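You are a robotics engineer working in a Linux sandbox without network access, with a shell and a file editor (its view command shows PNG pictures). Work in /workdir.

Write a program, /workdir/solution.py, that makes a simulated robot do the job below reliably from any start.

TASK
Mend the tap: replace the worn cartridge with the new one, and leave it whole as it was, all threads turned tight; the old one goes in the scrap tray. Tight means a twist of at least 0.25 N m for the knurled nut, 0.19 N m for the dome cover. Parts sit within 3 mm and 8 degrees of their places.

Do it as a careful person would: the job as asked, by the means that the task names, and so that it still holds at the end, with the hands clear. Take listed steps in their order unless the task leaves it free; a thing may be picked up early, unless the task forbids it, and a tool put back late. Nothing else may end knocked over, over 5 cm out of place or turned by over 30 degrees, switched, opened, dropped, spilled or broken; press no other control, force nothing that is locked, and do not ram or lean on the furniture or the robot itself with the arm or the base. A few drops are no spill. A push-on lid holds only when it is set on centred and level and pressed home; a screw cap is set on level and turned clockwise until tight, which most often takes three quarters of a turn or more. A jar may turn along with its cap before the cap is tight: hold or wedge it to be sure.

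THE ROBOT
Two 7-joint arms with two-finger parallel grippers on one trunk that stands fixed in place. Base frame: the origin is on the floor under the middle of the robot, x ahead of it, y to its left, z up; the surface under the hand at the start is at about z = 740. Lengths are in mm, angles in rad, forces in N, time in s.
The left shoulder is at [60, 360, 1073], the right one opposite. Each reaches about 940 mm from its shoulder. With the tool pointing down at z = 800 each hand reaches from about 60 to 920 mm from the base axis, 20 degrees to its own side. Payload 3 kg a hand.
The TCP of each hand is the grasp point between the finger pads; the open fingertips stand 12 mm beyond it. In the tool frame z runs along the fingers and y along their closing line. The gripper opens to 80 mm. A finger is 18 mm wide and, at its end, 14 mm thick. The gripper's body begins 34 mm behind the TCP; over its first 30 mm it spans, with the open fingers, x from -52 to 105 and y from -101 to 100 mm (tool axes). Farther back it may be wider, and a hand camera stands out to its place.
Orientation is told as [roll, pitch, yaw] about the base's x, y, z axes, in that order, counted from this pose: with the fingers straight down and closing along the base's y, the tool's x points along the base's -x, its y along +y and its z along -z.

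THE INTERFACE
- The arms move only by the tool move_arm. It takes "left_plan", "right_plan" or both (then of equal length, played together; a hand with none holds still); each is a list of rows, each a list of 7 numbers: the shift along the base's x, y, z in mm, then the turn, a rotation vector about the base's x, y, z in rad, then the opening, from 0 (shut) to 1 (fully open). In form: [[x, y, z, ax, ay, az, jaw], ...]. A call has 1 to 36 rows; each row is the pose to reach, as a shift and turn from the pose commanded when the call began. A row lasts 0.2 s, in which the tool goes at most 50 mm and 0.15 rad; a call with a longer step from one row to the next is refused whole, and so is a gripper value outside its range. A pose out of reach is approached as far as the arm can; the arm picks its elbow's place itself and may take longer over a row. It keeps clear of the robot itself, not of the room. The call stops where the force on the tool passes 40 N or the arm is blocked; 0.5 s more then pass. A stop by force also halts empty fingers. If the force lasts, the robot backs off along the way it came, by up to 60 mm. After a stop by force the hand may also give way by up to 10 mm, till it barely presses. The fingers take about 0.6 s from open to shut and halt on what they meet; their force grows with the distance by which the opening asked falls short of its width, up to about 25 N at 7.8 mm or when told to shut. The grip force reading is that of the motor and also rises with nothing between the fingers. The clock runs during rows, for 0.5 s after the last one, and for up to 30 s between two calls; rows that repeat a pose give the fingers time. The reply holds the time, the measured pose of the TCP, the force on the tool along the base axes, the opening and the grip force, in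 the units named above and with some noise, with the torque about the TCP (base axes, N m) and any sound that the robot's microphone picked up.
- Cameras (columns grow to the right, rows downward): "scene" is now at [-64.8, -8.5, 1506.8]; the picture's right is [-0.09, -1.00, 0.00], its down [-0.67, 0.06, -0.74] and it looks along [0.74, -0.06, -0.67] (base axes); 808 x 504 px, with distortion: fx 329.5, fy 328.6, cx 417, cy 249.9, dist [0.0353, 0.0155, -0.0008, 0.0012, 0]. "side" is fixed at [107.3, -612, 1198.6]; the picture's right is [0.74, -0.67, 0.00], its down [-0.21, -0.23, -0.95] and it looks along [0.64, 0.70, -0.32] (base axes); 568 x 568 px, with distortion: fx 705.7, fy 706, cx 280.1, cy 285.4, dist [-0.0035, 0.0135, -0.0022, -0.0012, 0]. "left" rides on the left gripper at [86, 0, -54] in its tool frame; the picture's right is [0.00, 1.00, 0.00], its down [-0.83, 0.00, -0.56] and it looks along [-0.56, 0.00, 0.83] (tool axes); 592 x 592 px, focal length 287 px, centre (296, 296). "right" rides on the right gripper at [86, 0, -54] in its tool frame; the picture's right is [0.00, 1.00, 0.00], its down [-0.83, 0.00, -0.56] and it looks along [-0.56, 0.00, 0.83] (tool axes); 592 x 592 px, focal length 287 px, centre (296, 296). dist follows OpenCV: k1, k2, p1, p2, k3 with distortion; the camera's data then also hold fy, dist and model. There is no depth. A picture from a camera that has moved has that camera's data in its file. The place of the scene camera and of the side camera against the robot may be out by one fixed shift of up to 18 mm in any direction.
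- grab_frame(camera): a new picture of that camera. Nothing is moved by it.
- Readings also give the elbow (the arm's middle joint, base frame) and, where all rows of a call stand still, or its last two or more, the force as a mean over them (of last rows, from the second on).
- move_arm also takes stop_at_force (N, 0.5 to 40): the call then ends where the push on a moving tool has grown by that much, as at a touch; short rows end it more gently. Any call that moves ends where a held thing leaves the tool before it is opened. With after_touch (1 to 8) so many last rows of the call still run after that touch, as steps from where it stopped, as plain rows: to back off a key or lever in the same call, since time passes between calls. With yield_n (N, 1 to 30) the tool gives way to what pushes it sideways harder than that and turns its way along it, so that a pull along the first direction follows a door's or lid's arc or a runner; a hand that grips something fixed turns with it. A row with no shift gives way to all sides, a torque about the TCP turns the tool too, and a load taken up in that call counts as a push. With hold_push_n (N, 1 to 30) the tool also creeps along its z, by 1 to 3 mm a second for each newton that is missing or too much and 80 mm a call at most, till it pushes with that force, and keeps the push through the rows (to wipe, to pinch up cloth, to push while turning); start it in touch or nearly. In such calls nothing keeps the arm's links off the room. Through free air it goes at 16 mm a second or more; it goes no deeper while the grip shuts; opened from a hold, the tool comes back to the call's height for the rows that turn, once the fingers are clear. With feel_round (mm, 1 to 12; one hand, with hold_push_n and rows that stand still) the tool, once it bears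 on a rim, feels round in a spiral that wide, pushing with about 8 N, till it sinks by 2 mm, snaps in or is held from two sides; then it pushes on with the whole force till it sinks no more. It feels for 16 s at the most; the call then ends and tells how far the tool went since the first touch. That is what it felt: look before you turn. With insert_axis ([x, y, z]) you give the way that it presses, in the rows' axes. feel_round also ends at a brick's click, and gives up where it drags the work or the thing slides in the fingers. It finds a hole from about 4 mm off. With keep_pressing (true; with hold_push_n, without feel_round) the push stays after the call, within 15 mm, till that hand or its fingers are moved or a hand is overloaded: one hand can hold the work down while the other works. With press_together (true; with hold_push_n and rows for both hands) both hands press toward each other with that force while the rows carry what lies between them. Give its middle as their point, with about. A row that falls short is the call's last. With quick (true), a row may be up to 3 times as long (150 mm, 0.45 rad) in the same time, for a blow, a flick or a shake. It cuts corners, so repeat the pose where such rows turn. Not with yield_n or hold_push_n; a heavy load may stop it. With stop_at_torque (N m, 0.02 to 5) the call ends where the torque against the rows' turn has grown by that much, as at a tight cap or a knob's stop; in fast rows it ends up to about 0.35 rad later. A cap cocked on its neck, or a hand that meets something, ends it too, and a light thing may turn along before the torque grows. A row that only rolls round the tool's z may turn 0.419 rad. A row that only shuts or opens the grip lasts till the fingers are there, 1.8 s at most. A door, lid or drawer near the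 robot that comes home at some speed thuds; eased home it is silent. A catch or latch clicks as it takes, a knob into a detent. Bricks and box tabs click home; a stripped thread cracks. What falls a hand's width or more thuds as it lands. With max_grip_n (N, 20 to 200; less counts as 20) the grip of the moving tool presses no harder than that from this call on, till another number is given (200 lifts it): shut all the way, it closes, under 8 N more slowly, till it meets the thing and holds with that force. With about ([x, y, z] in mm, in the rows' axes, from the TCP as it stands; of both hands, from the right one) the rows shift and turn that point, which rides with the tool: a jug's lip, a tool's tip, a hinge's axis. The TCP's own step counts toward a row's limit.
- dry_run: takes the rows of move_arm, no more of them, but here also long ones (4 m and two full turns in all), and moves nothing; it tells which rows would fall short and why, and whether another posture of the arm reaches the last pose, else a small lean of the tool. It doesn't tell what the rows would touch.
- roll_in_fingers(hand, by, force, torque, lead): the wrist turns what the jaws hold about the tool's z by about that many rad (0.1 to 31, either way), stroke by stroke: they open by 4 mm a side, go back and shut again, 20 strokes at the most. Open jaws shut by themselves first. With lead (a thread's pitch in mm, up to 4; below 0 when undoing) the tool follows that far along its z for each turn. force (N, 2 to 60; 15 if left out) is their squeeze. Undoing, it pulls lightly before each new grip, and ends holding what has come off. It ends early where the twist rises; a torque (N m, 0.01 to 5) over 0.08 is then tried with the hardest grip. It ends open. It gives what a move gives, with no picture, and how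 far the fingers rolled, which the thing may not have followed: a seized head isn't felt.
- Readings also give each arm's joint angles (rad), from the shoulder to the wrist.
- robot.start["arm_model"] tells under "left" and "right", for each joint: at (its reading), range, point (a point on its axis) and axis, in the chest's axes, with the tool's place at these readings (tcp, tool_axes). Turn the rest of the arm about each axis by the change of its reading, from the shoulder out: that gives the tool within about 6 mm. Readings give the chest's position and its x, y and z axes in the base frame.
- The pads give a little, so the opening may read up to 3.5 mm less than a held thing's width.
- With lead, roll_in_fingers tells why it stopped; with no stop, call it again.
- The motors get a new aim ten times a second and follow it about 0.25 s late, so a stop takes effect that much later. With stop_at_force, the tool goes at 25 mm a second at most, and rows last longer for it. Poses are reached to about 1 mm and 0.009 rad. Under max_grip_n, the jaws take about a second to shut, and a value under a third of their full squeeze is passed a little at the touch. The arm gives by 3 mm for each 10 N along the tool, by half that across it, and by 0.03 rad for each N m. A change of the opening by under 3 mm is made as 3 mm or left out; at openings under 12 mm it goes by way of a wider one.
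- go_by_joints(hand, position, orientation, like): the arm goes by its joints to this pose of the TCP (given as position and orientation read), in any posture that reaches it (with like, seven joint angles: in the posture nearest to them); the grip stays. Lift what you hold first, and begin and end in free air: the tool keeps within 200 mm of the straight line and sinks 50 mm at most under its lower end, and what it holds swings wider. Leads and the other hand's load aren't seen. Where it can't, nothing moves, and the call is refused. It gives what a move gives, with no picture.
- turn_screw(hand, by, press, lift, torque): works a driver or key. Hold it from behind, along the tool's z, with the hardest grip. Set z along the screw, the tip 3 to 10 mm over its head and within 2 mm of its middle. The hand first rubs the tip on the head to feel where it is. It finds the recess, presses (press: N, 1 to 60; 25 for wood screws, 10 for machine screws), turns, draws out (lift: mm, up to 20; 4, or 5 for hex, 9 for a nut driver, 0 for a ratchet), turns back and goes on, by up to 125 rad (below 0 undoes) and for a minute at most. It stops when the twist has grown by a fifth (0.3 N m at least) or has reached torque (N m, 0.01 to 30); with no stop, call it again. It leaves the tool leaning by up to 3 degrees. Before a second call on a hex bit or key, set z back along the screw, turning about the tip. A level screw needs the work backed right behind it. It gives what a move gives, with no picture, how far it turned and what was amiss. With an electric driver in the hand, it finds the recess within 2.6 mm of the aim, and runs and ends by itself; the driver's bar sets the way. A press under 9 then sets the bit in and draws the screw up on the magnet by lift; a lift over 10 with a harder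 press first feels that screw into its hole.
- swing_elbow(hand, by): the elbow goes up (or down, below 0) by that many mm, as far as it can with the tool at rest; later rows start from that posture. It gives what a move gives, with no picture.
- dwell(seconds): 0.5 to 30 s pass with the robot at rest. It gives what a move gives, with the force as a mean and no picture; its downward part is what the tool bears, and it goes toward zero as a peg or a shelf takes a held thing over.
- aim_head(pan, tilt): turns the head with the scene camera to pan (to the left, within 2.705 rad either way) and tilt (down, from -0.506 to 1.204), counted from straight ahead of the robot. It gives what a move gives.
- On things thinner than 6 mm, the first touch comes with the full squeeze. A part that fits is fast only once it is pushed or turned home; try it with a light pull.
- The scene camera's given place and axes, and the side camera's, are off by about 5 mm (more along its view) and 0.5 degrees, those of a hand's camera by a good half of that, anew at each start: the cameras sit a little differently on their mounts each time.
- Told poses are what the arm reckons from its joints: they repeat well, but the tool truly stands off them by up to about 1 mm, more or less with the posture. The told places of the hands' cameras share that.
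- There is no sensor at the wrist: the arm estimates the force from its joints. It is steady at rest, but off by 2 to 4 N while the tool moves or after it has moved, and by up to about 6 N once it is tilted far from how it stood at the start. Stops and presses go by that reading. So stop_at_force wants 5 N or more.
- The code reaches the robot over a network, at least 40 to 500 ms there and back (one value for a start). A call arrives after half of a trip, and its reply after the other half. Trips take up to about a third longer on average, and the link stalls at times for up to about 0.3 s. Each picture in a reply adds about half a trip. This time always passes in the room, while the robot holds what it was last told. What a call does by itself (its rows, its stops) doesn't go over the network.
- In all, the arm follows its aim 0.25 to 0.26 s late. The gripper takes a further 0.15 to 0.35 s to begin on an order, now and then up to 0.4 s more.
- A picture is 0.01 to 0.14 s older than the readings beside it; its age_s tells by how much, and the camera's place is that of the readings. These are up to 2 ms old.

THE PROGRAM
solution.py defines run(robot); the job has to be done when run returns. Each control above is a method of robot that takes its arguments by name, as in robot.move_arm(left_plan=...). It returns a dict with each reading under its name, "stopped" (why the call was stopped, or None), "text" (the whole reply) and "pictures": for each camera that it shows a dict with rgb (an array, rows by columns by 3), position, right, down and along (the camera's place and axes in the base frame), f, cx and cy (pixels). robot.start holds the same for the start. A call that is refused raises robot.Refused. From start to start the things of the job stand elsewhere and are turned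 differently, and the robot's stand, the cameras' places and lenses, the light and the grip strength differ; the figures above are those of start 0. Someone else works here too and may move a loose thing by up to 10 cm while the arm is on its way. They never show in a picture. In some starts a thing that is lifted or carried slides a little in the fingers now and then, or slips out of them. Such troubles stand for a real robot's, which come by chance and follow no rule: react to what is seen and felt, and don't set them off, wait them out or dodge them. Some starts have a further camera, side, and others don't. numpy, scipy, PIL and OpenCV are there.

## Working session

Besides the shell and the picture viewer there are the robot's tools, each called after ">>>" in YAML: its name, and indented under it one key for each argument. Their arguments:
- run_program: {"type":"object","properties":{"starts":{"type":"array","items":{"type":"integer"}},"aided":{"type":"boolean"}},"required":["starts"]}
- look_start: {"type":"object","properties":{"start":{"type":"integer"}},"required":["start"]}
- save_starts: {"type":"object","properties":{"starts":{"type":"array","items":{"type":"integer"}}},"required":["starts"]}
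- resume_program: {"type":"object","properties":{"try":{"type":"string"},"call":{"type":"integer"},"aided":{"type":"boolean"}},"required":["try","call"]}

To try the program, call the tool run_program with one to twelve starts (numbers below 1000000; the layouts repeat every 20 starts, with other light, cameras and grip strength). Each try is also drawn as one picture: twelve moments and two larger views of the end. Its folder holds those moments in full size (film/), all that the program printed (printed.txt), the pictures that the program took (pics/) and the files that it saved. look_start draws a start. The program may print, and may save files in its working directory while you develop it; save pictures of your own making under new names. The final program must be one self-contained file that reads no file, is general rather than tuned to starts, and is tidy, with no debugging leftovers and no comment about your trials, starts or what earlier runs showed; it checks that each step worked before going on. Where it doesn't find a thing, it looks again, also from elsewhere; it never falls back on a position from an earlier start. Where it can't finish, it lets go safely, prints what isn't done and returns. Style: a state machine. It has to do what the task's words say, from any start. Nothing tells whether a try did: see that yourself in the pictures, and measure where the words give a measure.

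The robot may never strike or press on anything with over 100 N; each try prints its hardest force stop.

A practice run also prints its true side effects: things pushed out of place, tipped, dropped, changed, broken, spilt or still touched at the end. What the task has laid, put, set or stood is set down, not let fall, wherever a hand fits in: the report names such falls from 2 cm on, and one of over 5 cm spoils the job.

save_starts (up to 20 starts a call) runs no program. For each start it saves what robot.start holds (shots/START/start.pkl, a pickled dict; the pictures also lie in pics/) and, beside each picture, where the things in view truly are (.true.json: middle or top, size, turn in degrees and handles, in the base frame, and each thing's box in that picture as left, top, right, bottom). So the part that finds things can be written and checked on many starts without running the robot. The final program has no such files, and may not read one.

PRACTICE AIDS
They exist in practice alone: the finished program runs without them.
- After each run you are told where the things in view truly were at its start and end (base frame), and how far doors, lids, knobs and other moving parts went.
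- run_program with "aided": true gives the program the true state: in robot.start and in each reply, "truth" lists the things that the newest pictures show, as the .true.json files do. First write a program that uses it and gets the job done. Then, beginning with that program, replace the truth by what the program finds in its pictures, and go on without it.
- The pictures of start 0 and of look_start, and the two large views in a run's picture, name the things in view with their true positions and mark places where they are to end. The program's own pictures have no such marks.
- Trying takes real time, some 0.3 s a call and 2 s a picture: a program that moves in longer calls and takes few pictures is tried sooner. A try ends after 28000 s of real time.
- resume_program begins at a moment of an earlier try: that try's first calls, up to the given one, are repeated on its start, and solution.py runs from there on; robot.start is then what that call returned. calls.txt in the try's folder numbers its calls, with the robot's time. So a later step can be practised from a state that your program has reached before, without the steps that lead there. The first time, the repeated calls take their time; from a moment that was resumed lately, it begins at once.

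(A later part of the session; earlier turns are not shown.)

>>> run_program:
  starts: [116,117,118,119,120,121,122,123,124,125,126,127]

```text
start 116: the program ran to its end; ended at 745 s after 538 calls; force stops 0; side effects: none; picture: runs/064_start116/film.png
truly, at the start (base frame, mm): new cartridge middle [419.0, -59.0, 788.0], turned 125.0 degrees; dome cover middle [540.0, 95.0, 869.0], turned -90.0 degrees; mixer lever middle [501.0, 95.0, 902.0], turned -90.0 degrees; scrap top [440.0, -185.0, 756.0], turned -87.0 degrees; old mixer tap middle [476.0, 95.0, 810.0], turned -90.0 degrees; tap leaflet middle [799.0, 171.0, 873.0], turned -75.0 degrees; tap kit board middle [470.0, 95.0, 746.0], turned -90.0 degrees; grey work shorts middle [749.0, -179.0, 773.0], its own corners (two of the hem, then the upper outer ends) [[703.0, -169.0, 741.0], [712.0, -298.0, 741.0], [816.0, -298.0, 746.0], [842.0, -149.0, 742.0]], the middle of its top edge [769.0, -255.0, 741.0], 18% lying open; scrap tray middle [440.0, -185.0, 766.0], turned -87.0 degrees
truly, at the end (base frame, mm): new cartridge middle [540.0, 95.0, 866.0], turned -90.0 degrees; dome cover middle [541.0, 95.0, 869.0], turned 19.0 degrees; mixer lever middle [502.0, 95.0, 902.0], turned -90.0 degrees; worn cartridge middle [441.0, -182.0, 792.0], turned -130.0 degrees; scrap top [440.0, -185.0, 756.0], turned -87.0 degrees; folded work shorts middle [502.0, -536.0, 764.0], turned -89.0 degrees; folded work shorts middle [484.0, -551.0, 748.0], turned -91.0 degrees
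The knurled nut is tight at 0.83 N m.
The dome cover is tight at 1.05 N m.
The tap is mended.

start 117: the program ran to its end; ended at 679 s after 491 calls; force stops 0; side effects: none; picture: runs/064_start117/film.png
truly, at the start (base frame, mm): new cartridge middle [520.0, 21.0, 788.0], turned -136.0 degrees; dome cover middle [690.0, 245.0, 869.0], turned -90.0 degrees; mixer lever middle [651.0, 245.0, 902.0], turned -90.0 degrees; scrap top [658.0, 29.0, 756.0], turned 79.0 degrees; old mixer tap middle [626.0, 245.0, 810.0], turned -90.0 degrees; tap kit board middle [620.0, 245.0, 746.0], turned -90.0 degrees; scrap tray middle [658.0, 29.0, 766.0], turned 79.0 degrees
truly, at the end (base frame, mm): new cartridge middle [687.0, 243.0, 866.0], turned -91.0 degrees; dome cover middle [689.0, 243.0, 869.0], turned -177.0 degrees; mixer lever middle [650.0, 244.0, 902.0], turned -90.0 degrees; worn cartridge middle [654.0, 31.0, 792.0], turned -148.0 degrees; scrap top [658.0, 29.0, 756.0], turned 79.0 degrees; folded work shorts middle [652.0, -386.0, 764.0], turned -89.0 degrees; folded work shorts middle [634.0, -401.0, 748.0], turned -91.0 degrees
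The knurled nut is tight at 0.88 N m.
The dome cover is tight at 0.83 N m.
The tap is mended.

start 118: the program ran to its end; ended at 735 s after 525 calls; force stops 0; side effects: none; picture: runs/064_start118/film.png
truly, at the start (base frame, mm): new cartridge middle [688.0, -10.0, 788.0], turned 157.0 degrees; dome cover middle [690.0, 195.0, 869.0], turned -90.0 degrees; mixer lever middle [651.0, 195.0, 902.0], turned -90.0 degrees; scrap top [670.0, -135.0, 756.0], turned -90.0 degrees; scrap tray middle [670.0, -135.0, 766.0], turned -90.0 degrees; old mixer tap middle [626.0, 195.0, 810.0], turned -90.0 degrees; tap kit board middle [620.0, 195.0, 746.0], turned -90.0 degrees
truly, at the end (base frame, mm): new cartridge middle [691.0, 195.0, 866.0], turned -90.0 degrees; dome cover middle [692.0, 195.0, 869.0], turned 16.0 degrees; mixer lever middle [652.0, 193.0, 902.0], turned -88.0 degrees; worn cartridge middle [654.0, -126.0, 792.0], turned -53.0 degrees; scrap top [671.0, -135.0, 756.0], turned -90.0 degrees; folded work shorts middle [652.0, -436.0, 764.0], turned -89.0 degrees; folded work shorts middle [634.0, -451.0, 748.0], turned -91.0 degrees
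The knurled nut is tight at 0.61 N m.
The dome cover is tight at 0.72 N m.
The tap is mended.

start 119: the program ran to its end; ended at 922 s after 554 calls; force stops 0; side effects: none; picture: runs/064_start119/film.png
truly, at the start (base frame, mm): new cartridge middle [552.0, -157.0, 788.0], turned 135.0 degrees; dome cover middle [690.0, 95.0, 869.0], turned -90.0 degrees; mixer lever middle [651.0, 95.0, 902.0], turned -90.0 degrees; scrap top [687.0, -138.0, 756.0], turned -161.0 degrees; old mixer tap middle [626.0, 95.0, 810.0], turned -90.0 degrees; tap kit board middle [620.0, 95.0, 746.0], turned -90.0 degrees; scrap tray middle [687.0, -138.0, 766.0], turned -161.0 degrees; tap leaflet middle [918.0, 197.0, 873.0], turned -90.0 degrees
truly, at the end (base frame, mm): new cartridge middle [689.0, 97.0, 866.0], turned -89.0 degrees; dome cover middle [690.0, 97.0, 869.0], turned 25.0 degrees; mixer lever middle [650.0, 97.0, 902.0], turned -89.0 degrees; worn cartridge middle [668.0, -124.0, 792.0], turned -124.0 degrees; scrap top [687.0, -138.0, 756.0], turned -161.0 degrees; folded work shorts middle [652.0, -536.0, 764.0], turned -89.0 degrees; folded work shorts middle [634.0, -551.0, 748.0], turned -91.0 degrees
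The knurled nut is tight at 0.63 N m.
The dome cover is tight at 0.71 N m.
SEAT: the lever has slid in the fingers
The tap is mended.

start 120: the program ran to its end; ended at 819 s after 553 calls; force stops 0; side effects: none; picture: runs/064_start120/film.png
truly, at the start (base frame, mm): new cartridge middle [652.0, -59.0, 788.0], turned 171.0 degrees; dome cover middle [690.0, 95.0, 869.0], turned -90.0 degrees; mixer lever middle [651.0, 95.0, 902.0], turned -90.0 degrees; scrap top [670.0, -235.0, 756.0], turned -90.0 degrees; scrap tray middle [670.0, -235.0, 766.0], turned -90.0 degrees; old mixer tap middle [626.0, 95.0, 810.0], turned -90.0 degrees; grey work shorts middle [899.0, -179.0, 773.0], its own corners (two of the hem, then the upper outer ends) [[853.0, -169.0, 741.0], [862.0, -298.0, 741.0], [966.0, -297.0, 746.0], [992.0, -149.0, 742.0]], the middle of its top edge [919.0, -255.0, 741.0], 18% lying open; tap kit board middle [620.0, 95.0, 746.0], turned -90.0 degrees; tap leaflet middle [927.0, 237.0, 873.0], turned -85.0 degrees
truly, at the end (base frame, mm): new cartridge middle [690.0, 94.0, 866.0], turned -90.0 degrees; dome cover middle [692.0, 95.0, 869.0], turned 14.0 degrees; mixer lever middle [652.0, 94.0, 902.0], turned -90.0 degrees; worn cartridge middle [667.0, -233.0, 792.0], turned -126.0 degrees; scrap top [670.0, -235.0, 756.0], turned -90.0 degrees; folded work shorts middle [652.0, -536.0, 764.0], turned -89.0 degrees; folded work shorts middle [634.0, -550.0, 748.0], turned -91.0 degrees
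PICK_UP: the knurled nut is no longer where it was
The knurled nut is tight at 0.65 N m.
The dome cover is tight at 0.86 N m.
The tap is mended.

start 121: the program ran to its end; ended at 1004 s after 559 calls; force stops 0; side effects: none; picture: runs/064_start121/film.png
truly, at the start (base frame, mm): new cartridge middle [721.0, -97.0, 788.0], turned -50.0 degrees; dome cover middle [690.0, 45.0, 869.0], turned -90.0 degrees; mixer lever middle [651.0, 45.0, 902.0], turned -90.0 degrees; scrap top [670.0, -285.0, 756.0], turned -90.0 degrees; old mixer tap middle [626.0, 45.0, 810.0], turned -90.0 degrees; scrap tray middle [670.0, -285.0, 766.0], turned -90.0 degrees; tap kit board middle [620.0, 45.0, 746.0], turned -90.0 degrees; tap leaflet middle [913.0, 196.0, 873.0], turned -88.0 degrees
truly, at the end (base frame, mm): new cartridge middle [690.0, 45.0, 866.0], turned -90.0 degrees; dome cover middle [692.0, 45.0, 869.0], turned 141.0 degrees; mixer lever middle [653.0, 45.0, 902.0], turned -90.0 degrees; worn cartridge middle [670.0, -282.0, 792.0], turned -133.0 degrees; scrap top [671.0, -285.0, 756.0], turned -90.0 degrees; folded work shorts middle [652.0, -586.0, 764.0], turned -89.0 degrees; folded work shorts middle [634.0, -600.0, 748.0], turned -91.0 degrees
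PICK_UP: the knurled nut is no longer where it was
The knurled nut is tight at 0.96 N m.
The dome cover is tight at 0.92 N m.
The tap is mended.

start 122: the program ran to its end; ended at 847 s after 581 calls; force stops 0; side effects: none; picture: runs/064_start122/film.png
truly, at the start (base frame, mm): new cartridge middle [510.0, -59.0, 788.0], turned 30.0 degrees; dome cover middle [640.0, 145.0, 869.0], turned -90.0 degrees; mixer lever middle [601.0, 145.0, 902.0], turned -90.0 degrees; scrap top [620.0, -185.0, 756.0], turned -90.0 degrees; old mixer tap middle [576.0, 145.0, 810.0], turned -90.0 degrees; tap kit board middle [570.0, 145.0, 746.0], turned -90.0 degrees; tap leaflet middle [863.0, 231.0, 873.0], turned -89.0 degrees; scrap tray middle [620.0, -185.0, 766.0], turned -90.0 degrees
truly, at the end (base frame, mm): new cartridge middle [639.0, 145.0, 866.0], turned -90.0 degrees; dome cover middle [641.0, 145.0, 869.0], turned 29.0 degrees; mixer lever middle [601.0, 144.0, 902.0], turned -89.0 degrees; worn cartridge middle [603.0, -172.0, 792.0], turned -92.0 degrees; scrap top [620.0, -185.0, 756.0], turned -90.0 degrees; folded work shorts middle [602.0, -486.0, 764.0], turned -89.0 degrees; folded work shorts middle [584.0, -501.0, 748.0], turned -91.0 degrees
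PUT_DOWN: a part has slipped out of the left hand
The knurled nut is tight at 0.73 N m.
The dome cover is tight at 0.85 N m.
The tap is mended.

start 123: the program ran to its end; ended at 779 s after 533 calls; force stops 0; side effects: none; picture: runs/064_start123/film.png
truly, at the start (base frame, mm): new cartridge middle [652.0, -70.0, 788.0], turned 70.0 degrees; dome cover middle [640.0, 95.0, 869.0], turned -90.0 degrees; mixer lever middle [601.0, 95.0, 902.0], turned -90.0 degrees; scrap top [523.0, -198.0, 756.0], turned 173.0 degrees; scrap tray middle [523.0, -198.0, 766.0], turned 173.0 degrees; old mixer tap middle [576.0, 95.0, 810.0], turned -90.0 degrees; tap leaflet middle [848.0, 248.0, 873.0], turned -89.0 degrees; tap kit board middle [570.0, 95.0, 746.0], turned -90.0 degrees
truly, at the end (base frame, mm): new cartridge middle [641.0, 98.0, 866.0], turned -89.0 degrees; dome cover middle [642.0, 97.0, 869.0], turned -132.0 degrees; mixer lever middle [602.0, 97.0, 902.0], turned -89.0 degrees; worn cartridge middle [519.0, -198.0, 792.0], turned -111.0 degrees; scrap top [523.0, -198.0, 756.0], turned 173.0 degrees; folded work shorts middle [602.0, -536.0, 764.0], turned -89.0 degrees; folded work shorts middle [584.0, -551.0, 748.0], turned -91.0 degrees
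The knurled nut is tight at 0.64 N m.
The dome cover is tight at 0.92 N m.
The tap is mended.

start 124: the program ran to its end; ended at 746 s after 500 calls; force stops 0; side effects: none; picture: runs/064_start124/film.png
truly, at the start (base frame, mm): new cartridge middle [604.0, -46.0, 788.0], turned 177.0 degrees; dome cover middle [590.0, 95.0, 869.0], turned -90.0 degrees; mixer lever middle [551.0, 95.0, 902.0], turned -90.0 degrees; scrap top [570.0, -235.0, 756.0], turned -90.0 degrees; tap leaflet middle [800.0, 214.0, 873.0], turned -90.0 degrees; scrap tray middle [570.0, -235.0, 766.0], turned -90.0 degrees; old mixer tap middle [526.0, 95.0, 810.0], turned -90.0 degrees; tap kit board middle [520.0, 95.0, 746.0], turned -90.0 degrees; grey work shorts middle [799.0, -179.0, 773.0], its own corners (two of the hem, then the upper outer ends) [[753.0, -169.0, 741.0], [762.0, -298.0, 741.0], [866.0, -298.0, 746.0], [892.0, -149.0, 742.0]], the middle of its top edge [819.0, -255.0, 741.0], 18% lying open
truly, at the end (base frame, mm): new cartridge middle [591.0, 95.0, 866.0], turned -90.0 degrees; dome cover middle [592.0, 94.0, 869.0], turned 15.0 degrees; mixer lever middle [553.0, 95.0, 902.0], turned -90.0 degrees; worn cartridge middle [568.0, -236.0, 792.0], turned -131.0 degrees; scrap top [570.0, -235.0, 756.0], turned -90.0 degrees; folded work shorts middle [552.0, -536.0, 764.0], turned -89.0 degrees; folded work shorts middle [534.0, -551.0, 748.0], turned -91.0 degrees
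The knurled nut is tight at 0.60 N m.
The dome cover is tight at 0.81 N m.
The tap is mended.

start 125: the program ran to its end; ended at 901 s after 596 calls; force stops 0; side effects: none; picture: runs/064_start125/film.png
truly, at the start (base frame, mm): new cartridge middle [565.0, -155.0, 788.0], turned 151.0 degrees; dome cover middle [690.0, 95.0, 869.0], turned -90.0 degrees; mixer lever middle [651.0, 95.0, 902.0], turned -90.0 degrees; worn cartridge middle [689.0, 95.0, 866.0], turned -90.0 degrees; scrap top [670.0, -235.0, 756.0], turned -90.0 degrees; old mixer tap middle [626.0, 95.0, 810.0], turned -90.0 degrees; tap kit board middle [620.0, 95.0, 746.0], turned -90.0 degrees; scrap tray middle [670.0, -235.0, 766.0], turned -90.0 degrees; tap leaflet middle [904.0, 223.0, 873.0], turned -87.0 degrees
truly, at the end (base frame, mm): new cartridge middle [691.0, 94.0, 866.0], turned -90.0 degrees; dome cover middle [692.0, 95.0, 869.0], turned 11.0 degrees; mixer lever middle [653.0, 97.0, 902.0], turned -94.0 degrees; worn cartridge middle [670.0, -233.0, 792.0], turned -124.0 degrees; scrap top [670.0, -235.0, 756.0], turned -90.0 degrees; folded work shorts middle [652.0, -536.0, 764.0], turned -89.0 degrees; folded work shorts middle [634.0, -551.0, 748.0], turned -91.0 degrees
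SEAT: a part has slipped out of the left hand
PICK_UP: the knurled nut is no longer where it was
The knurled nut is tight at 0.69 N m.
The dome cover is tight at 0.76 N m.
SEAT: a part has slipped out of the left hand
The tap is mended.

start 126: the program ran to its end; ended at 749 s after 496 calls; force stops 0; side effects: none; picture: runs/064_start126/film.png
truly, at the start (base frame, mm): new cartridge middle [434.0, 36.0, 788.0], turned -102.0 degrees; dome cover middle [590.0, 245.0, 869.0], turned -90.0 degrees; mixer lever middle [551.0, 245.0, 902.0], turned -90.0 degrees; scrap top [570.0, 43.0, 756.0], turned -46.0 degrees; old mixer tap middle [526.0, 245.0, 810.0], turned -90.0 degrees; tap kit board middle [520.0, 245.0, 746.0], turned -90.0 degrees; tap leaflet middle [818.0, 376.0, 873.0], turned -92.0 degrees
truly, at the end (base frame, mm): new cartridge middle [590.0, 246.0, 866.0], turned -90.0 degrees; dome cover middle [591.0, 246.0, 869.0], turned 14.0 degrees; mixer lever middle [552.0, 246.0, 902.0], turned -90.0 degrees; worn cartridge middle [566.0, 44.0, 792.0], turned -112.0 degrees; scrap top [570.0, 43.0, 756.0], turned -46.0 degrees; folded work shorts middle [552.0, -386.0, 764.0], turned -89.0 degrees; folded work shorts middle [534.0, -400.0, 748.0], turned -91.0 degrees; old mixer tap middle [527.0, 246.0, 810.0], turned -90.0 degrees; tap kit board middle [520.0, 245.0, 746.0], turned -90.0 degrees
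The knurled nut is tight at 0.61 N m.
The dome cover is tight at 0.94 N m.
The tap is mended.

start 127: the program ran to its end; ended at 1069 s after 692 calls; force stops 0; side effects: none; picture: runs/064_start127/film.png
truly, at the start (base frame, mm): new cartridge middle [504.0, 5.0, 788.0], turned 45.0 degrees; dome cover middle [640.0, 195.0, 869.0], turned -90.0 degrees; mixer lever middle [601.0, 195.0, 902.0], turned -90.0 degrees; scrap top [620.0, -135.0, 756.0], turned -90.0 degrees; scrap tray middle [620.0, -135.0, 766.0], turned -90.0 degrees; old mixer tap middle [576.0, 195.0, 810.0], turned -90.0 degrees; tap kit board middle [570.0, 195.0, 746.0], turned -90.0 degrees; folded work shorts middle [602.0, -436.0, 764.0], turned -89.0 degrees; folded work shorts middle [584.0, -451.0, 748.0], turned -91.0 degrees; grey work shorts middle [849.0, -79.0, 773.0], its own corners (two of the hem, then the upper outer ends) [[803.0, -69.0, 741.0], [812.0, -198.0, 741.0], [916.0, -198.0, 746.0], [942.0, -49.0, 742.0]], the middle of its top edge [869.0, -155.0, 741.0], 18% lying open
truly, at the end (base frame, mm): new cartridge middle [641.0, 194.0, 866.0], turned -91.0 degrees; dome cover middle [642.0, 195.0, 869.0], turned 30.0 degrees; mixer lever middle [602.0, 195.0, 902.0], turned -91.0 degrees; worn cartridge middle [632.0, -145.0, 792.0], turned -143.0 degrees; scrap top [621.0, -135.0, 756.0], turned -90.0 degrees; folded work shorts middle [602.0, -436.0, 764.0], turned -89.0 degrees; folded work shorts middle [584.0, -451.0, 748.0], turned -91.0 degrees
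PUT_DOWN: a part has slipped out of the left hand
The knurled nut is tight at 0.52 N m.
SEAT: the dome cover has slid in the fingers
The dome cover is tight at 0.75 N m.
The tap is mended.
```

View /workdir/runs/064_start125/film.png

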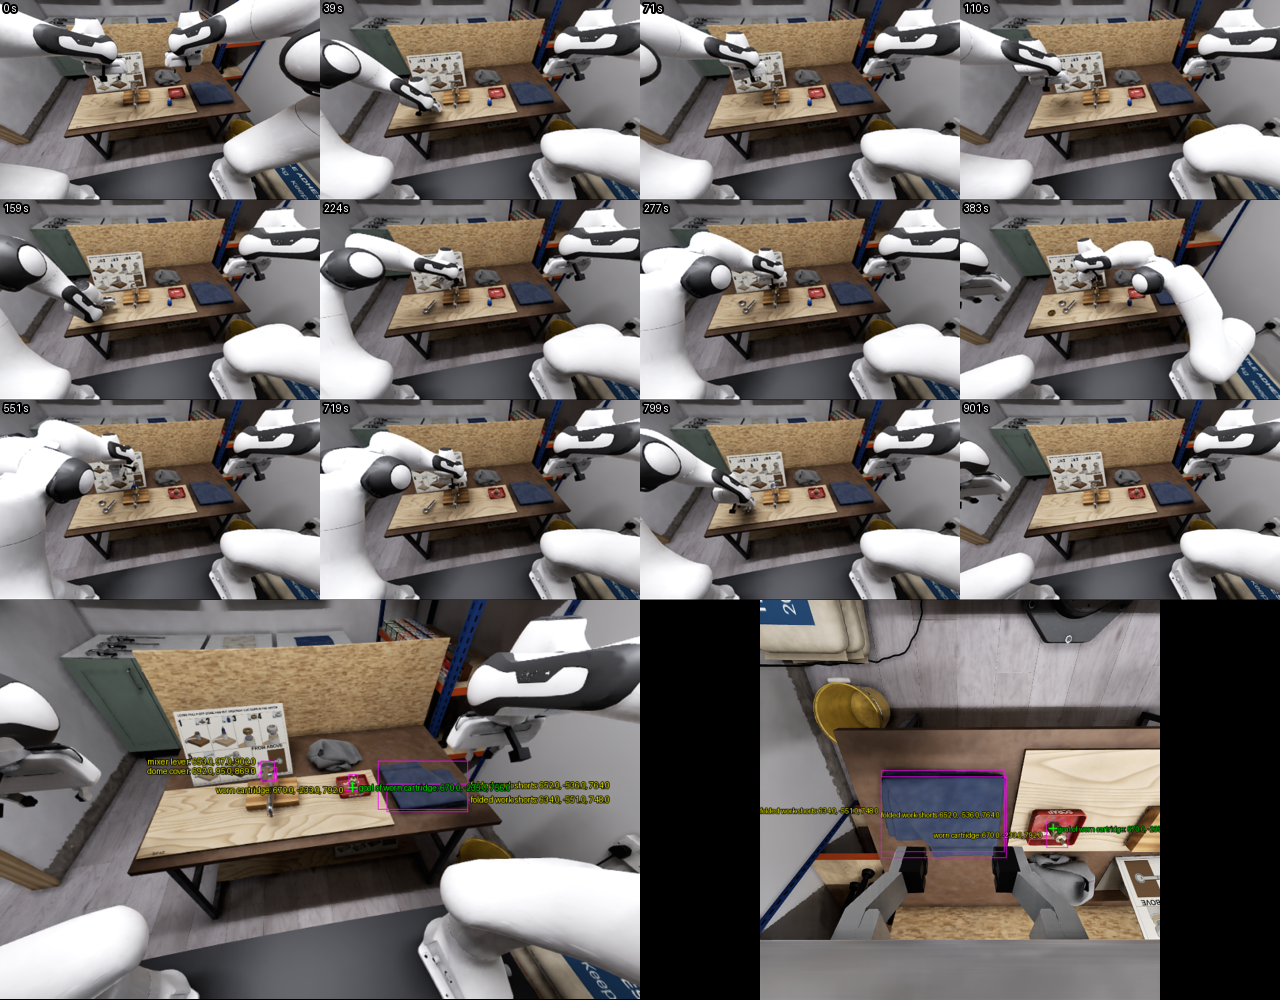

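```bash
cd /workdir; ls runs/064_start125/pics | grep png | tail -22 | tr '\n' ' '; tail -90 runs/064_start125/calls.txt | tr '\n' ';' | cut -c1-2500; grep -n "def keyed" -A22 src/p2_sight.py; grep -n "def stem_turn" -A16 src/p2_sight.py
```

```text
395_left.png 400_left.png 403_left.png 493_left.png 496_left.png 500_left.png 505_left.png 510_left.png 513_left.png 571_left.png 574_left.png 579_left.png 584_left.png 591_left.png 594_left.png 597_left.png 600_left.png 604_left.png 610_left.png 615_left.png 618_left.png 648_left.png 507 778.5 s move_arm;508 779.4 s move_arm;509 781.0 s move_arm;510 781.9 s move_arm;511 783.8 s move_arm;512 784.7 s move_arm;513 785.5 s move_arm;514 786.4 s move_arm;515 787.2 s move_arm;516 788.0 s move_arm;517 789.5 s move_arm;518 791.1 s move_arm;519 791.3 s dry_run;520 792.4 s move_arm;521 792.5 s grab_frame;522 792.9 s dry_run;523 794.9 s move_arm;524 795.0 s grab_frame;525 795.5 s dry_run;526 796.7 s move_arm;527 798.6 s move_arm;528 798.7 s grab_frame;529 799.7 s move_arm;530 802.5 s move_arm;531 804.6 s move_arm;532 805.9 s move_arm;533 806.0 s grab_frame;534 806.3 s dry_run;535 807.8 s move_arm;536 808.9 s move_arm;537 810.1 s move_arm;538 810.3 s dry_run;539 813.7 s move_arm;540 813.9 s grab_frame;541 814.2 s dry_run;542 818.6 s move_arm;543 818.7 s grab_frame;544 830.1 s dry_run;545 831.1 s move_arm;546 831.3 s grab_frame;547 831.6 s dry_run;548 832.5 s move_arm;549 832.6 s grab_frame;550 832.9 s dry_run;551 834.6 s move_arm;552 836.4 s move_arm;553 836.5 s grab_frame;554 837.5 s move_arm;555 840.4 s move_arm;556 842.3 s move_arm;557 843.5 s move_arm;558 843.7 s grab_frame;559 844.0 s dry_run;560 846.0 s move_arm;561 851.7 s move_arm;562 852.7 s move_arm;563 852.9 s grab_frame;564 854.0 s move_arm;565 855.1 s move_arm;566 855.2 s grab_frame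;567 856.4 s move_arm;568 860.4 s move_arm;569 861.5 s move_arm;570 862.9 s move_arm;571 864.3 s move_arm;572 865.6 s move_arm;573 866.8 s move_arm;574 868.1 s move_arm;575 869.3 s move_arm;576 870.5 s move_arm;577 871.8 s move_arm;578 873.0 s move_arm;579 874.2 s move_arm;580 875.5 s move_arm;581 876.7 s move_arm;582 878.0 s move_arm;583 880.8 s move_arm;584 881.6 s move_arm;585 884.0 s move_arm;586 884.9 s move_arm;587 887.5 s move_arm;588 889.4 s move_arm;589 890.7 s move_arm;590 891.5 s move_arm;591 893.4 s move_arm;592 894.6 s move_arm;593 894.8 s dry_run;594 895.8 s move_arm;595 895.9 s grab_frame;596 901.1 s move_arm;
338:def keyed(views, part, pose):
339-    """A part's pose, turned about its own axis to where its handle or lug is seen."""
340-    return sweep(views, part.key, pose.position[None], [pose.axes @ turn for turn in all_yaws(0.035)], 0.7)[0]
341-
342-
343-def attitudes(part, step):
344-    """Tilt by tilt, the rotations that a fallen part may have."""
345-    for tilt in np.linspace(0, part.most_tilt, 1 + round(part.most_tilt / step)):
346-        count = 1 + int(2 * np.pi * np.sin(tilt) / step)
347-        yield [turned(yaw) @ pitched(tilt) for yaw in np.linspace(0, 2 * np.pi, count, endpoint=False)]
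348-
349-
350-def find_resting(view, part, ground):
351-    """Where a part seems to rest on these points, in any attitude: pairs of support and middle."""
352-    shape, found = part.all_round.raised(-part.middle), []
353-    ground = ground[view.shows(view.project(ground), 10)]
354-    _, tiles = np.unique((ground[:, :2] - ground[:1, :2]) // 128, axis=0, return_inverse=True)
355-    for rotations in attitudes(part, np.pi / 10):
356-        lift = -(shape.cloud @ rotations[0].T)[:, 2].min()
357-        for tile in set(tiles):
358-            for pose in sweep([view], shape, ground[tiles == tile] + lift * UP, rotations, 4.0, 2):
359-                pose = refine([view], shape, pose, [4, 4, 4, 0.2, 0.2, 0.2])
360-                edges, colour = match(view, shape, pose)
384:def stem_turn(view, seat):
385-    """By how much a seated cartridge is turned against this pose: the mean of a fit to its stem and to all of it."""
386-    near = seat.position + lattice(span(1.5, 0.5), span(1.5, 0.5))
387-    stem, = sweep([view], STEM, near, all_yaws(0.02, 0.12, seat.yaw), 0.5)
388-    stem = refine([view], STEM, stem, [1, 1, 0.5, 0, 0, 0.1])
389-    whole = refine([view], NEW.whole, stem, [1, 1, 3, 0, 0, 0.1])
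390-    return np.mean([wrapped(pose.yaw - seat.yaw) for pose in (stem, whole)])
391-
392-
393-def find_on_stem(views, tap):
394-    """The lever's pose if it rests on the stem, with its handle level or drooping; else None."""
395-    shape = LEVER.from_any_side
396-    positions = tap.outward(lattice(span(3, 3), span(3, 3), LEVER.seat + np.arange(0, 22, 3)))
397-    rotations = [turn @ pitched(droop) for turn in all_yaws(0.06) for droop in (0.0, 0.1, 0.2)]
398-    pose = refine(views, shape, sweep(views, shape, positions, rotations, 3.0)[0], [2, 2, 2, 0.1, 0.1, 0.1])
399-    return pose if resemblance(views, LEVER, pose) > 1.0 else None
400-
```

```bash
cd /workdir && sed -n 40,80p dev/lib.py; grep -n "def find_held" -A22 src/p2_sight.py; python - <<'E'
import cv2,numpy as np
ims=[cv2.imread('/workdir/runs/064_start125/pics/%s_left.png'%n) for n in (604,610,615,618,648)]
ims=[cv2.resize(i,None,fx=1,fy=1) for i in ims]; ims.append(ims[0]*0)
cv2.imwrite('/workdir/v/m1.png',np.vstack([np.hstack(ims[:3]),np.hstack(ims[3:])]))
E
```

```text
    def __init__(s,run):
        s.R='/workdir/runs/%s/pics/'%run; s.n=int(run.split('start')[1]); full=[WORN,NUT,DOME,LEVER]
        s.names=sorted([int(f.split('_')[0]) for f in os.listdir(s.R) if f.endswith('left.png') and not f.startswith('000')])
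        pos=[s.pic(n)['position'] for n in s.names[:14]]; k=[i for i in range(2,9) if np.linalg.norm(np.subtract(pos[i],pos[i-1]))<1][0]
        T={}
        for f in glob.glob('/workdir/shots/%d/pics/*.true.json'%(s.n%20)):
            j=json.load(open(f))
            for t in (j if isinstance(j,list) else j.get('things',j)):
                if 'centre' in t: T[t['name']]=t
        s.truth=list(T.values()); tap=tpose(s.truth,'tap'); tap.position[2]=752.2; s.cal=s.names[k:k+5]
        s.mount=np.zeros(6); s.tint=np.zeros(2); s.tint=s.view(s.cal[0]).usual_tint(tap.position+lattice(np.arange(-200,60,10),span(420,10)))
        s.mount,s.tap=calibrate([s.view(n) for n in s.cal],tap_shape(full),tap,.3)
    def pic(s,n):
        p=json.load(open(s.R+'%03d_left.json'%n)); p['rgb']=cv2.imread(s.R+'%03d_left.png'%n)[:,:,::-1].copy(); return p
    def view(s,n): return View(s.pic(n),True,s.mount,s.tint)
426:def find_held(view, part, hand, expected):
427-    """A held part's pose in the hand's frame, or None.  It may have slid or tipped."""
428-    whole = part.shape_at(expected)
429-    shape = Shape(whole.edges[np.hypot(*whole.edges[:, :2].T) < 40], whole.solids,
430-                  outlined=whole.outlined).raised(-part.grip)
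431-    pivot, best = hand.times(expected).along(part.grip).position, None
432-    for aside, down, lean in ((3, 3, 0.0), (12, 12 + part.height - part.grip, 0.42)):
433-        slides = lattice(span(aside, 1.0), span(1, 1.0), np.arange(-down, aside + 1)) @ hand.axes.T
434-        rotations = [hand.axes @ pitched(angle) @ expected.axes for angle in span(lean, 0.07)]
435-        pose, = sweep([view], shape, pivot + slides, rotations, 1.0)
436-        pose = refine([view], shape, pose, [2, 2, 2, 0.02, 0.02, 0])
437-        quality = match(view, shape, pose)[0]
438-        if best is None or quality > best[0] + 0.08:
439-            best = quality, pose
440-        if quality > 0.7:
441-            break
442-    return best[1].along(-part.grip).seen_from(hand) if best[0] > 0.3 else None
```

View /workdir/v/m1.png

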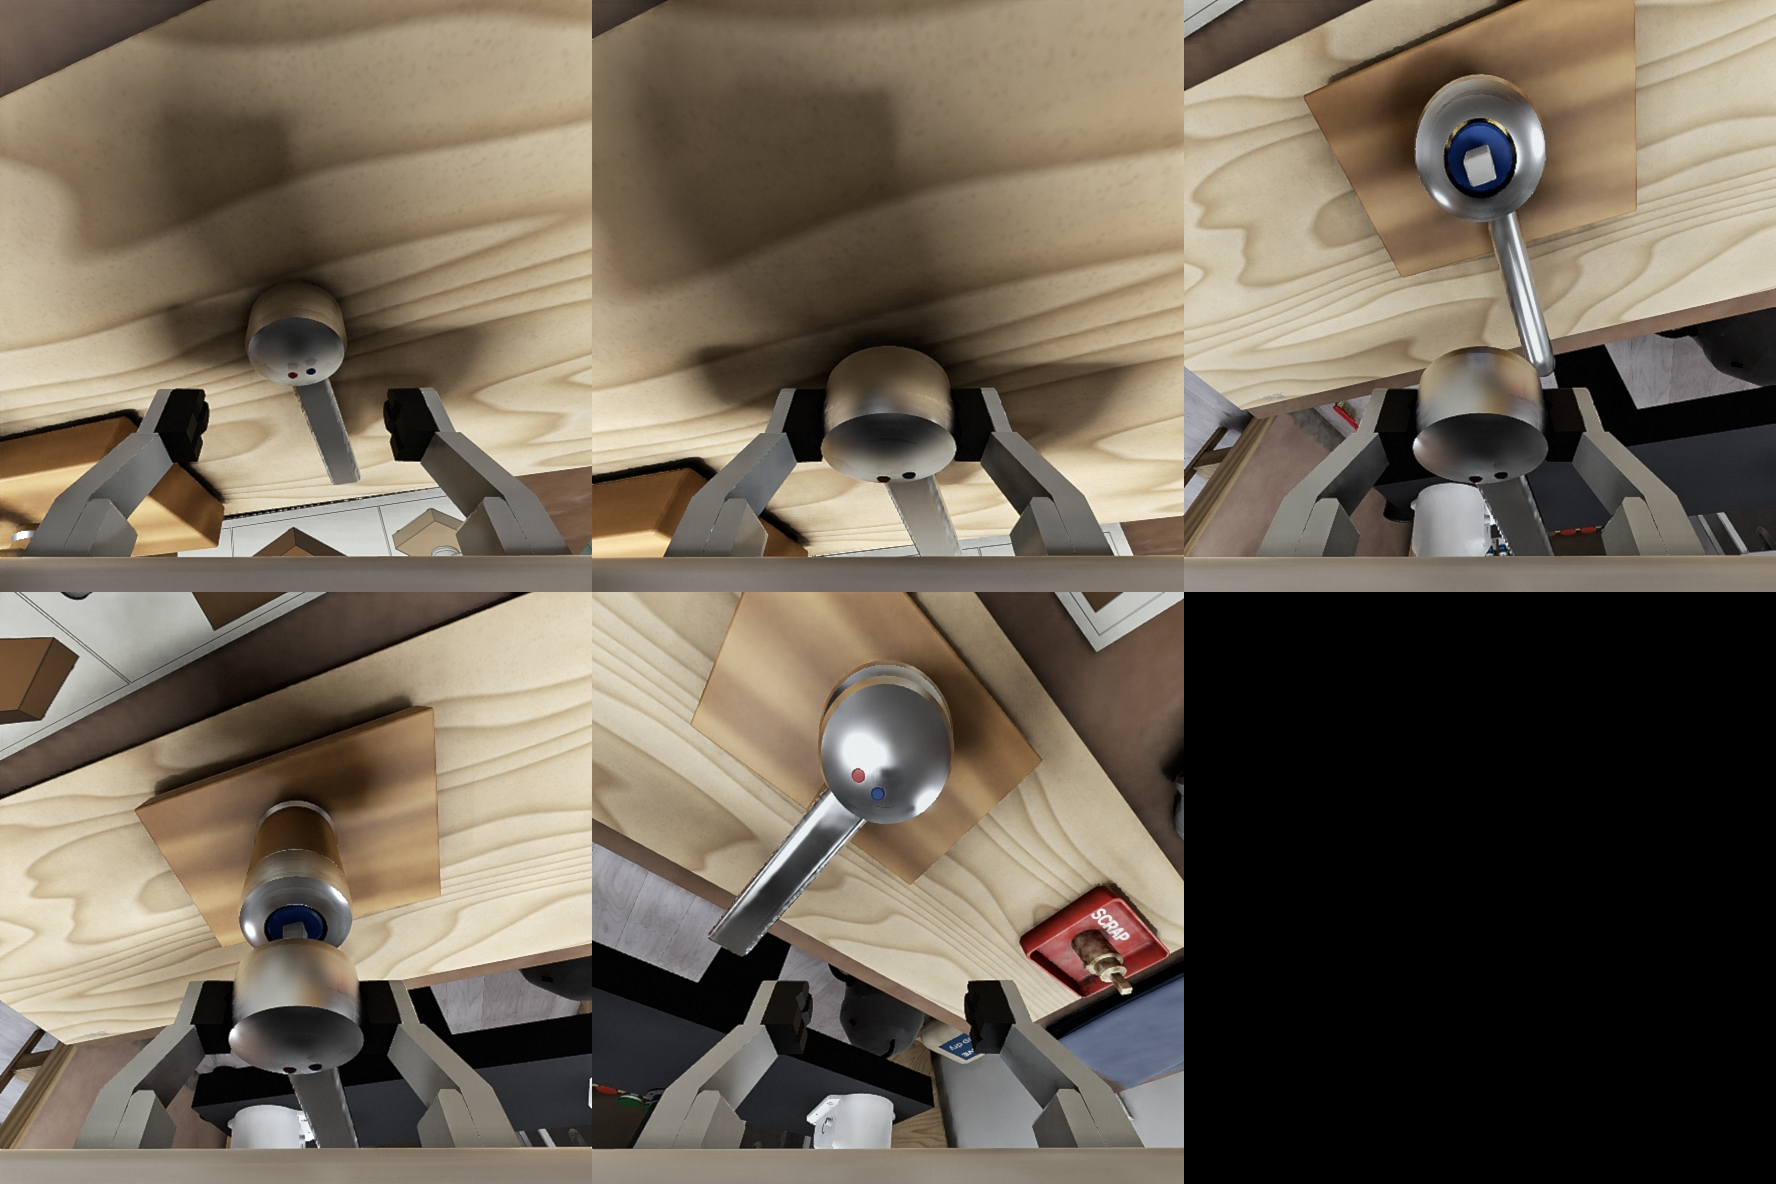

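```bash
cd /workdir && grep -n "def refine" -A42 src/p2_sight.py; grep -n "def sweep" -A32 src/p2_sight.py; grep -n "def all_yaws" -A4 src/p2_sight.py; cat runs/064_start125/pics/618_left.json; grep -n "class View" -A32 src/p2_sight.py
```

```text
226:def refine(views, shape, pose, spread):
227-    """The pose near this one at which the shape fits the pictures best."""
228-    seen = [(view, shape.seen_from(pose.inward(view.camera.position)).edges) for view in views]
229-    return pose.nudged(adjust(lambda change: [(*pair, pose.nudged(change)) for pair in seen], spread))
230-
231-
232-def calibrate(views, shape, pose, height_spread):
233-    """From several views of one thing: the camera's mount and the thing's pose."""
234-    edges = [shape.seen_from(pose.inward(view.camera.position)).edges for view in views]
235-
236-    def layout(change):
237-        for view, seen in zip(views, edges):
238-            view.remount(change[6:])
239-            yield view, seen, pose.nudged(change)
240-
241-    def agreement(change):
242-        return sum(match(view, shape, moved)[0] for view, _, moved in layout(change))
243-
244-    spread = [5, 5, height_spread, 0, 0, 0.05] + [3] * 3 + [0.005] * 3
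245-    reaches = (28, 24, 20, 16, 12, 10, 8, 6, 4, 3, 2, 2)
246-    change = max((adjust(layout, spread, reaches[first:]) for first in (0, 2, 4)), key=agreement)
247-    for view in views:
248-        view.remount(change[6:])
249-    return change[6:], pose.nudged(change)
250-
251-
252-def all_yaws(step, within=np.pi, about=0.0):
253-    return [turned(about + yaw) for yaw in span(within, step)]
254-
255-
256-def find_flat(view, shape, centre, half, step, rotations, height_spread=0.3, count=3):
257-    """The best (match, pose) of a shape that stands at the centre's height, or None."""
258-    positions = centre + lattice(span(half, step), span(half, step))
259-    positions = positions[view.shows(view.project(positions + shape.edges[:, 2].mean() * UP))]
260-    if not len(positions):
261-        return None
262-    spread = [step + 2, step + 2, height_spread, 0, 0, 0.1 * (len(rotations) > 1)]
263-    found = []
264-    for pose in sweep([view], shape, positions, rotations, step, count):
265-        pose = refine([view], shape, pose, spread)
266-        found.append((match(view, shape, pose), pose))
267-    return best_of(found)
268-
174:def sweep(views, shape, positions, rotations, step, count=1):
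175-    """The best few of all these poses of a shape; the positions lie `step` apart."""
176-    middle, scored = positions.mean(0), []
177-    for axes in rotations:
178-        likely, score = positions, np.zeros(len(positions))
179-        for view in views:
180-            seen = shape.seen_from(Pose(middle, axes).inward(view.camera.position))
181-            blur = 0.4 * step * view.focal[0] / np.linalg.norm(middle - view.camera.position)
182-            skin = skin_match(view, seen, likely, axes)
183-            keep = skin >= 0.6 * skin.max()
184-            likely = likely[keep]
185-            score = score[keep] + edge_match(view, seen, likely, axes, blur) + 0.4 * skin[keep]
186-        scored += [(score[i], likely[i], axes) for i in np.argsort(-score)[:20 * count]]
187-    best = []
188-    for _, position, axes in sorted(scored, key=lambda entry: -entry[0]):
189-        if all(np.linalg.norm(position - pose.position) > 4 * step for pose in best):
190-            best.append(Pose(position, axes))
191-            if len(best) == count:
192-                break
193-    return best
194-
195-
196-def adjust(layout, spread, reaches=(5, 4, 3, 2, 2)):
197-    """Robust least squares on edges.
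198-
199-    layout(change) yields (view, edges, pose) for a change of the unknowns, and
200-    `spread` tells how far each unknown may be off.  Returns the best change.
201-    """
202-    spread = np.asarray(spread, float)
203-    free = np.eye(len(spread))[spread > 0] * spread
204-    state = np.zeros(len(free))
205-    for reach in reaches:
206-        targets = [view.nearest_edges(pose.outward(edges[:, :3]), edges[:, 3:] @ pose.axes.T, reach)
252:def all_yaws(step, within=np.pi, about=0.0):
253-    return [turned(about + yaw) for yaw in span(within, step)]
254-
255-
256-def find_flat(view, shape, centre, half, step, rotations, height_spread=0.3, count=3):
{"position": [774.5, 68.5, 980.8], "right": [-0.3018, -0.9533, -0.0011], "down": [-0.7896, 0.2493, 0.5606], "along": [-0.5342, 0.1701, -0.8281], "f": 287.1, "cx": 296.0, "cy": 296.0, "age_s": 0.137}34:class View:
35-    """A picture with its camera.  `mount` corrects the camera's told place and axes."""
36-
37-    def __init__(self, picture, on_hand, mount=np.zeros(6), board_tint=np.zeros(2)):
38-        self.told = Pose(np.array(picture['position'], float),
39-                         Rotation.from_matrix(np.c_[picture['right'], picture['down'],
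40-                                                    picture['along']]).as_matrix())
41-        self.focal = np.array([picture['f'], picture.get('fy', picture['f'])], np.float32)
42-        self.centre = np.array([picture['cx'], picture['cy']], np.float32)
43-        self.rgb = np.ascontiguousarray(picture['rgb'][:HAND_COVERS_FROM_ROW if on_hand else None])
44-        if picture.get('dist') is not None:
45-            lens = np.r_[np.c_[np.diag(self.focal), self.centre], [UP]]
46-            self.rgb = cv2.undistort(self.rgb, lens, np.array(picture['dist'], float))
47-        self.size = np.array(self.rgb.shape[1::-1])
48-        smooth = cv2.GaussianBlur(self.rgb.astype(np.float32), (0, 0), 0.7)
49-        self.lab = cv2.cvtColor(smooth / 255, cv2.COLOR_RGB2Lab)
50-        self.log = np.log(smooth + 8)
51-        self.tint = cv2.GaussianBlur(-np.diff(self.log, axis=2), (0, 0), 0.8) - board_tint
52-        self.spots = spots_of(self.log)
53-        self.grains, self.unexplained = {}, np.ones(self.rgb.shape[:2], np.uint8)
54-        self.remount(mount)
55-
56-    def remount(self, mount):
57-        self.camera = self.told.times(Pose(mount[:3], Rotation.from_rotvec(mount[3:]).as_matrix()))
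58-
59-    def project(self, points):
60-        local = self.camera.inward(points)
61-        return local[..., :2] / np.maximum(local[..., 2:], 1.0) * self.focal + self.centre
62-
63-    def shows(self, pixels, margin=0):
64-        return ((pixels >= margin) & (pixels <= self.size - 1 - margin)).all(-1)
65-
66-    def sample(self, image, pixels):
```

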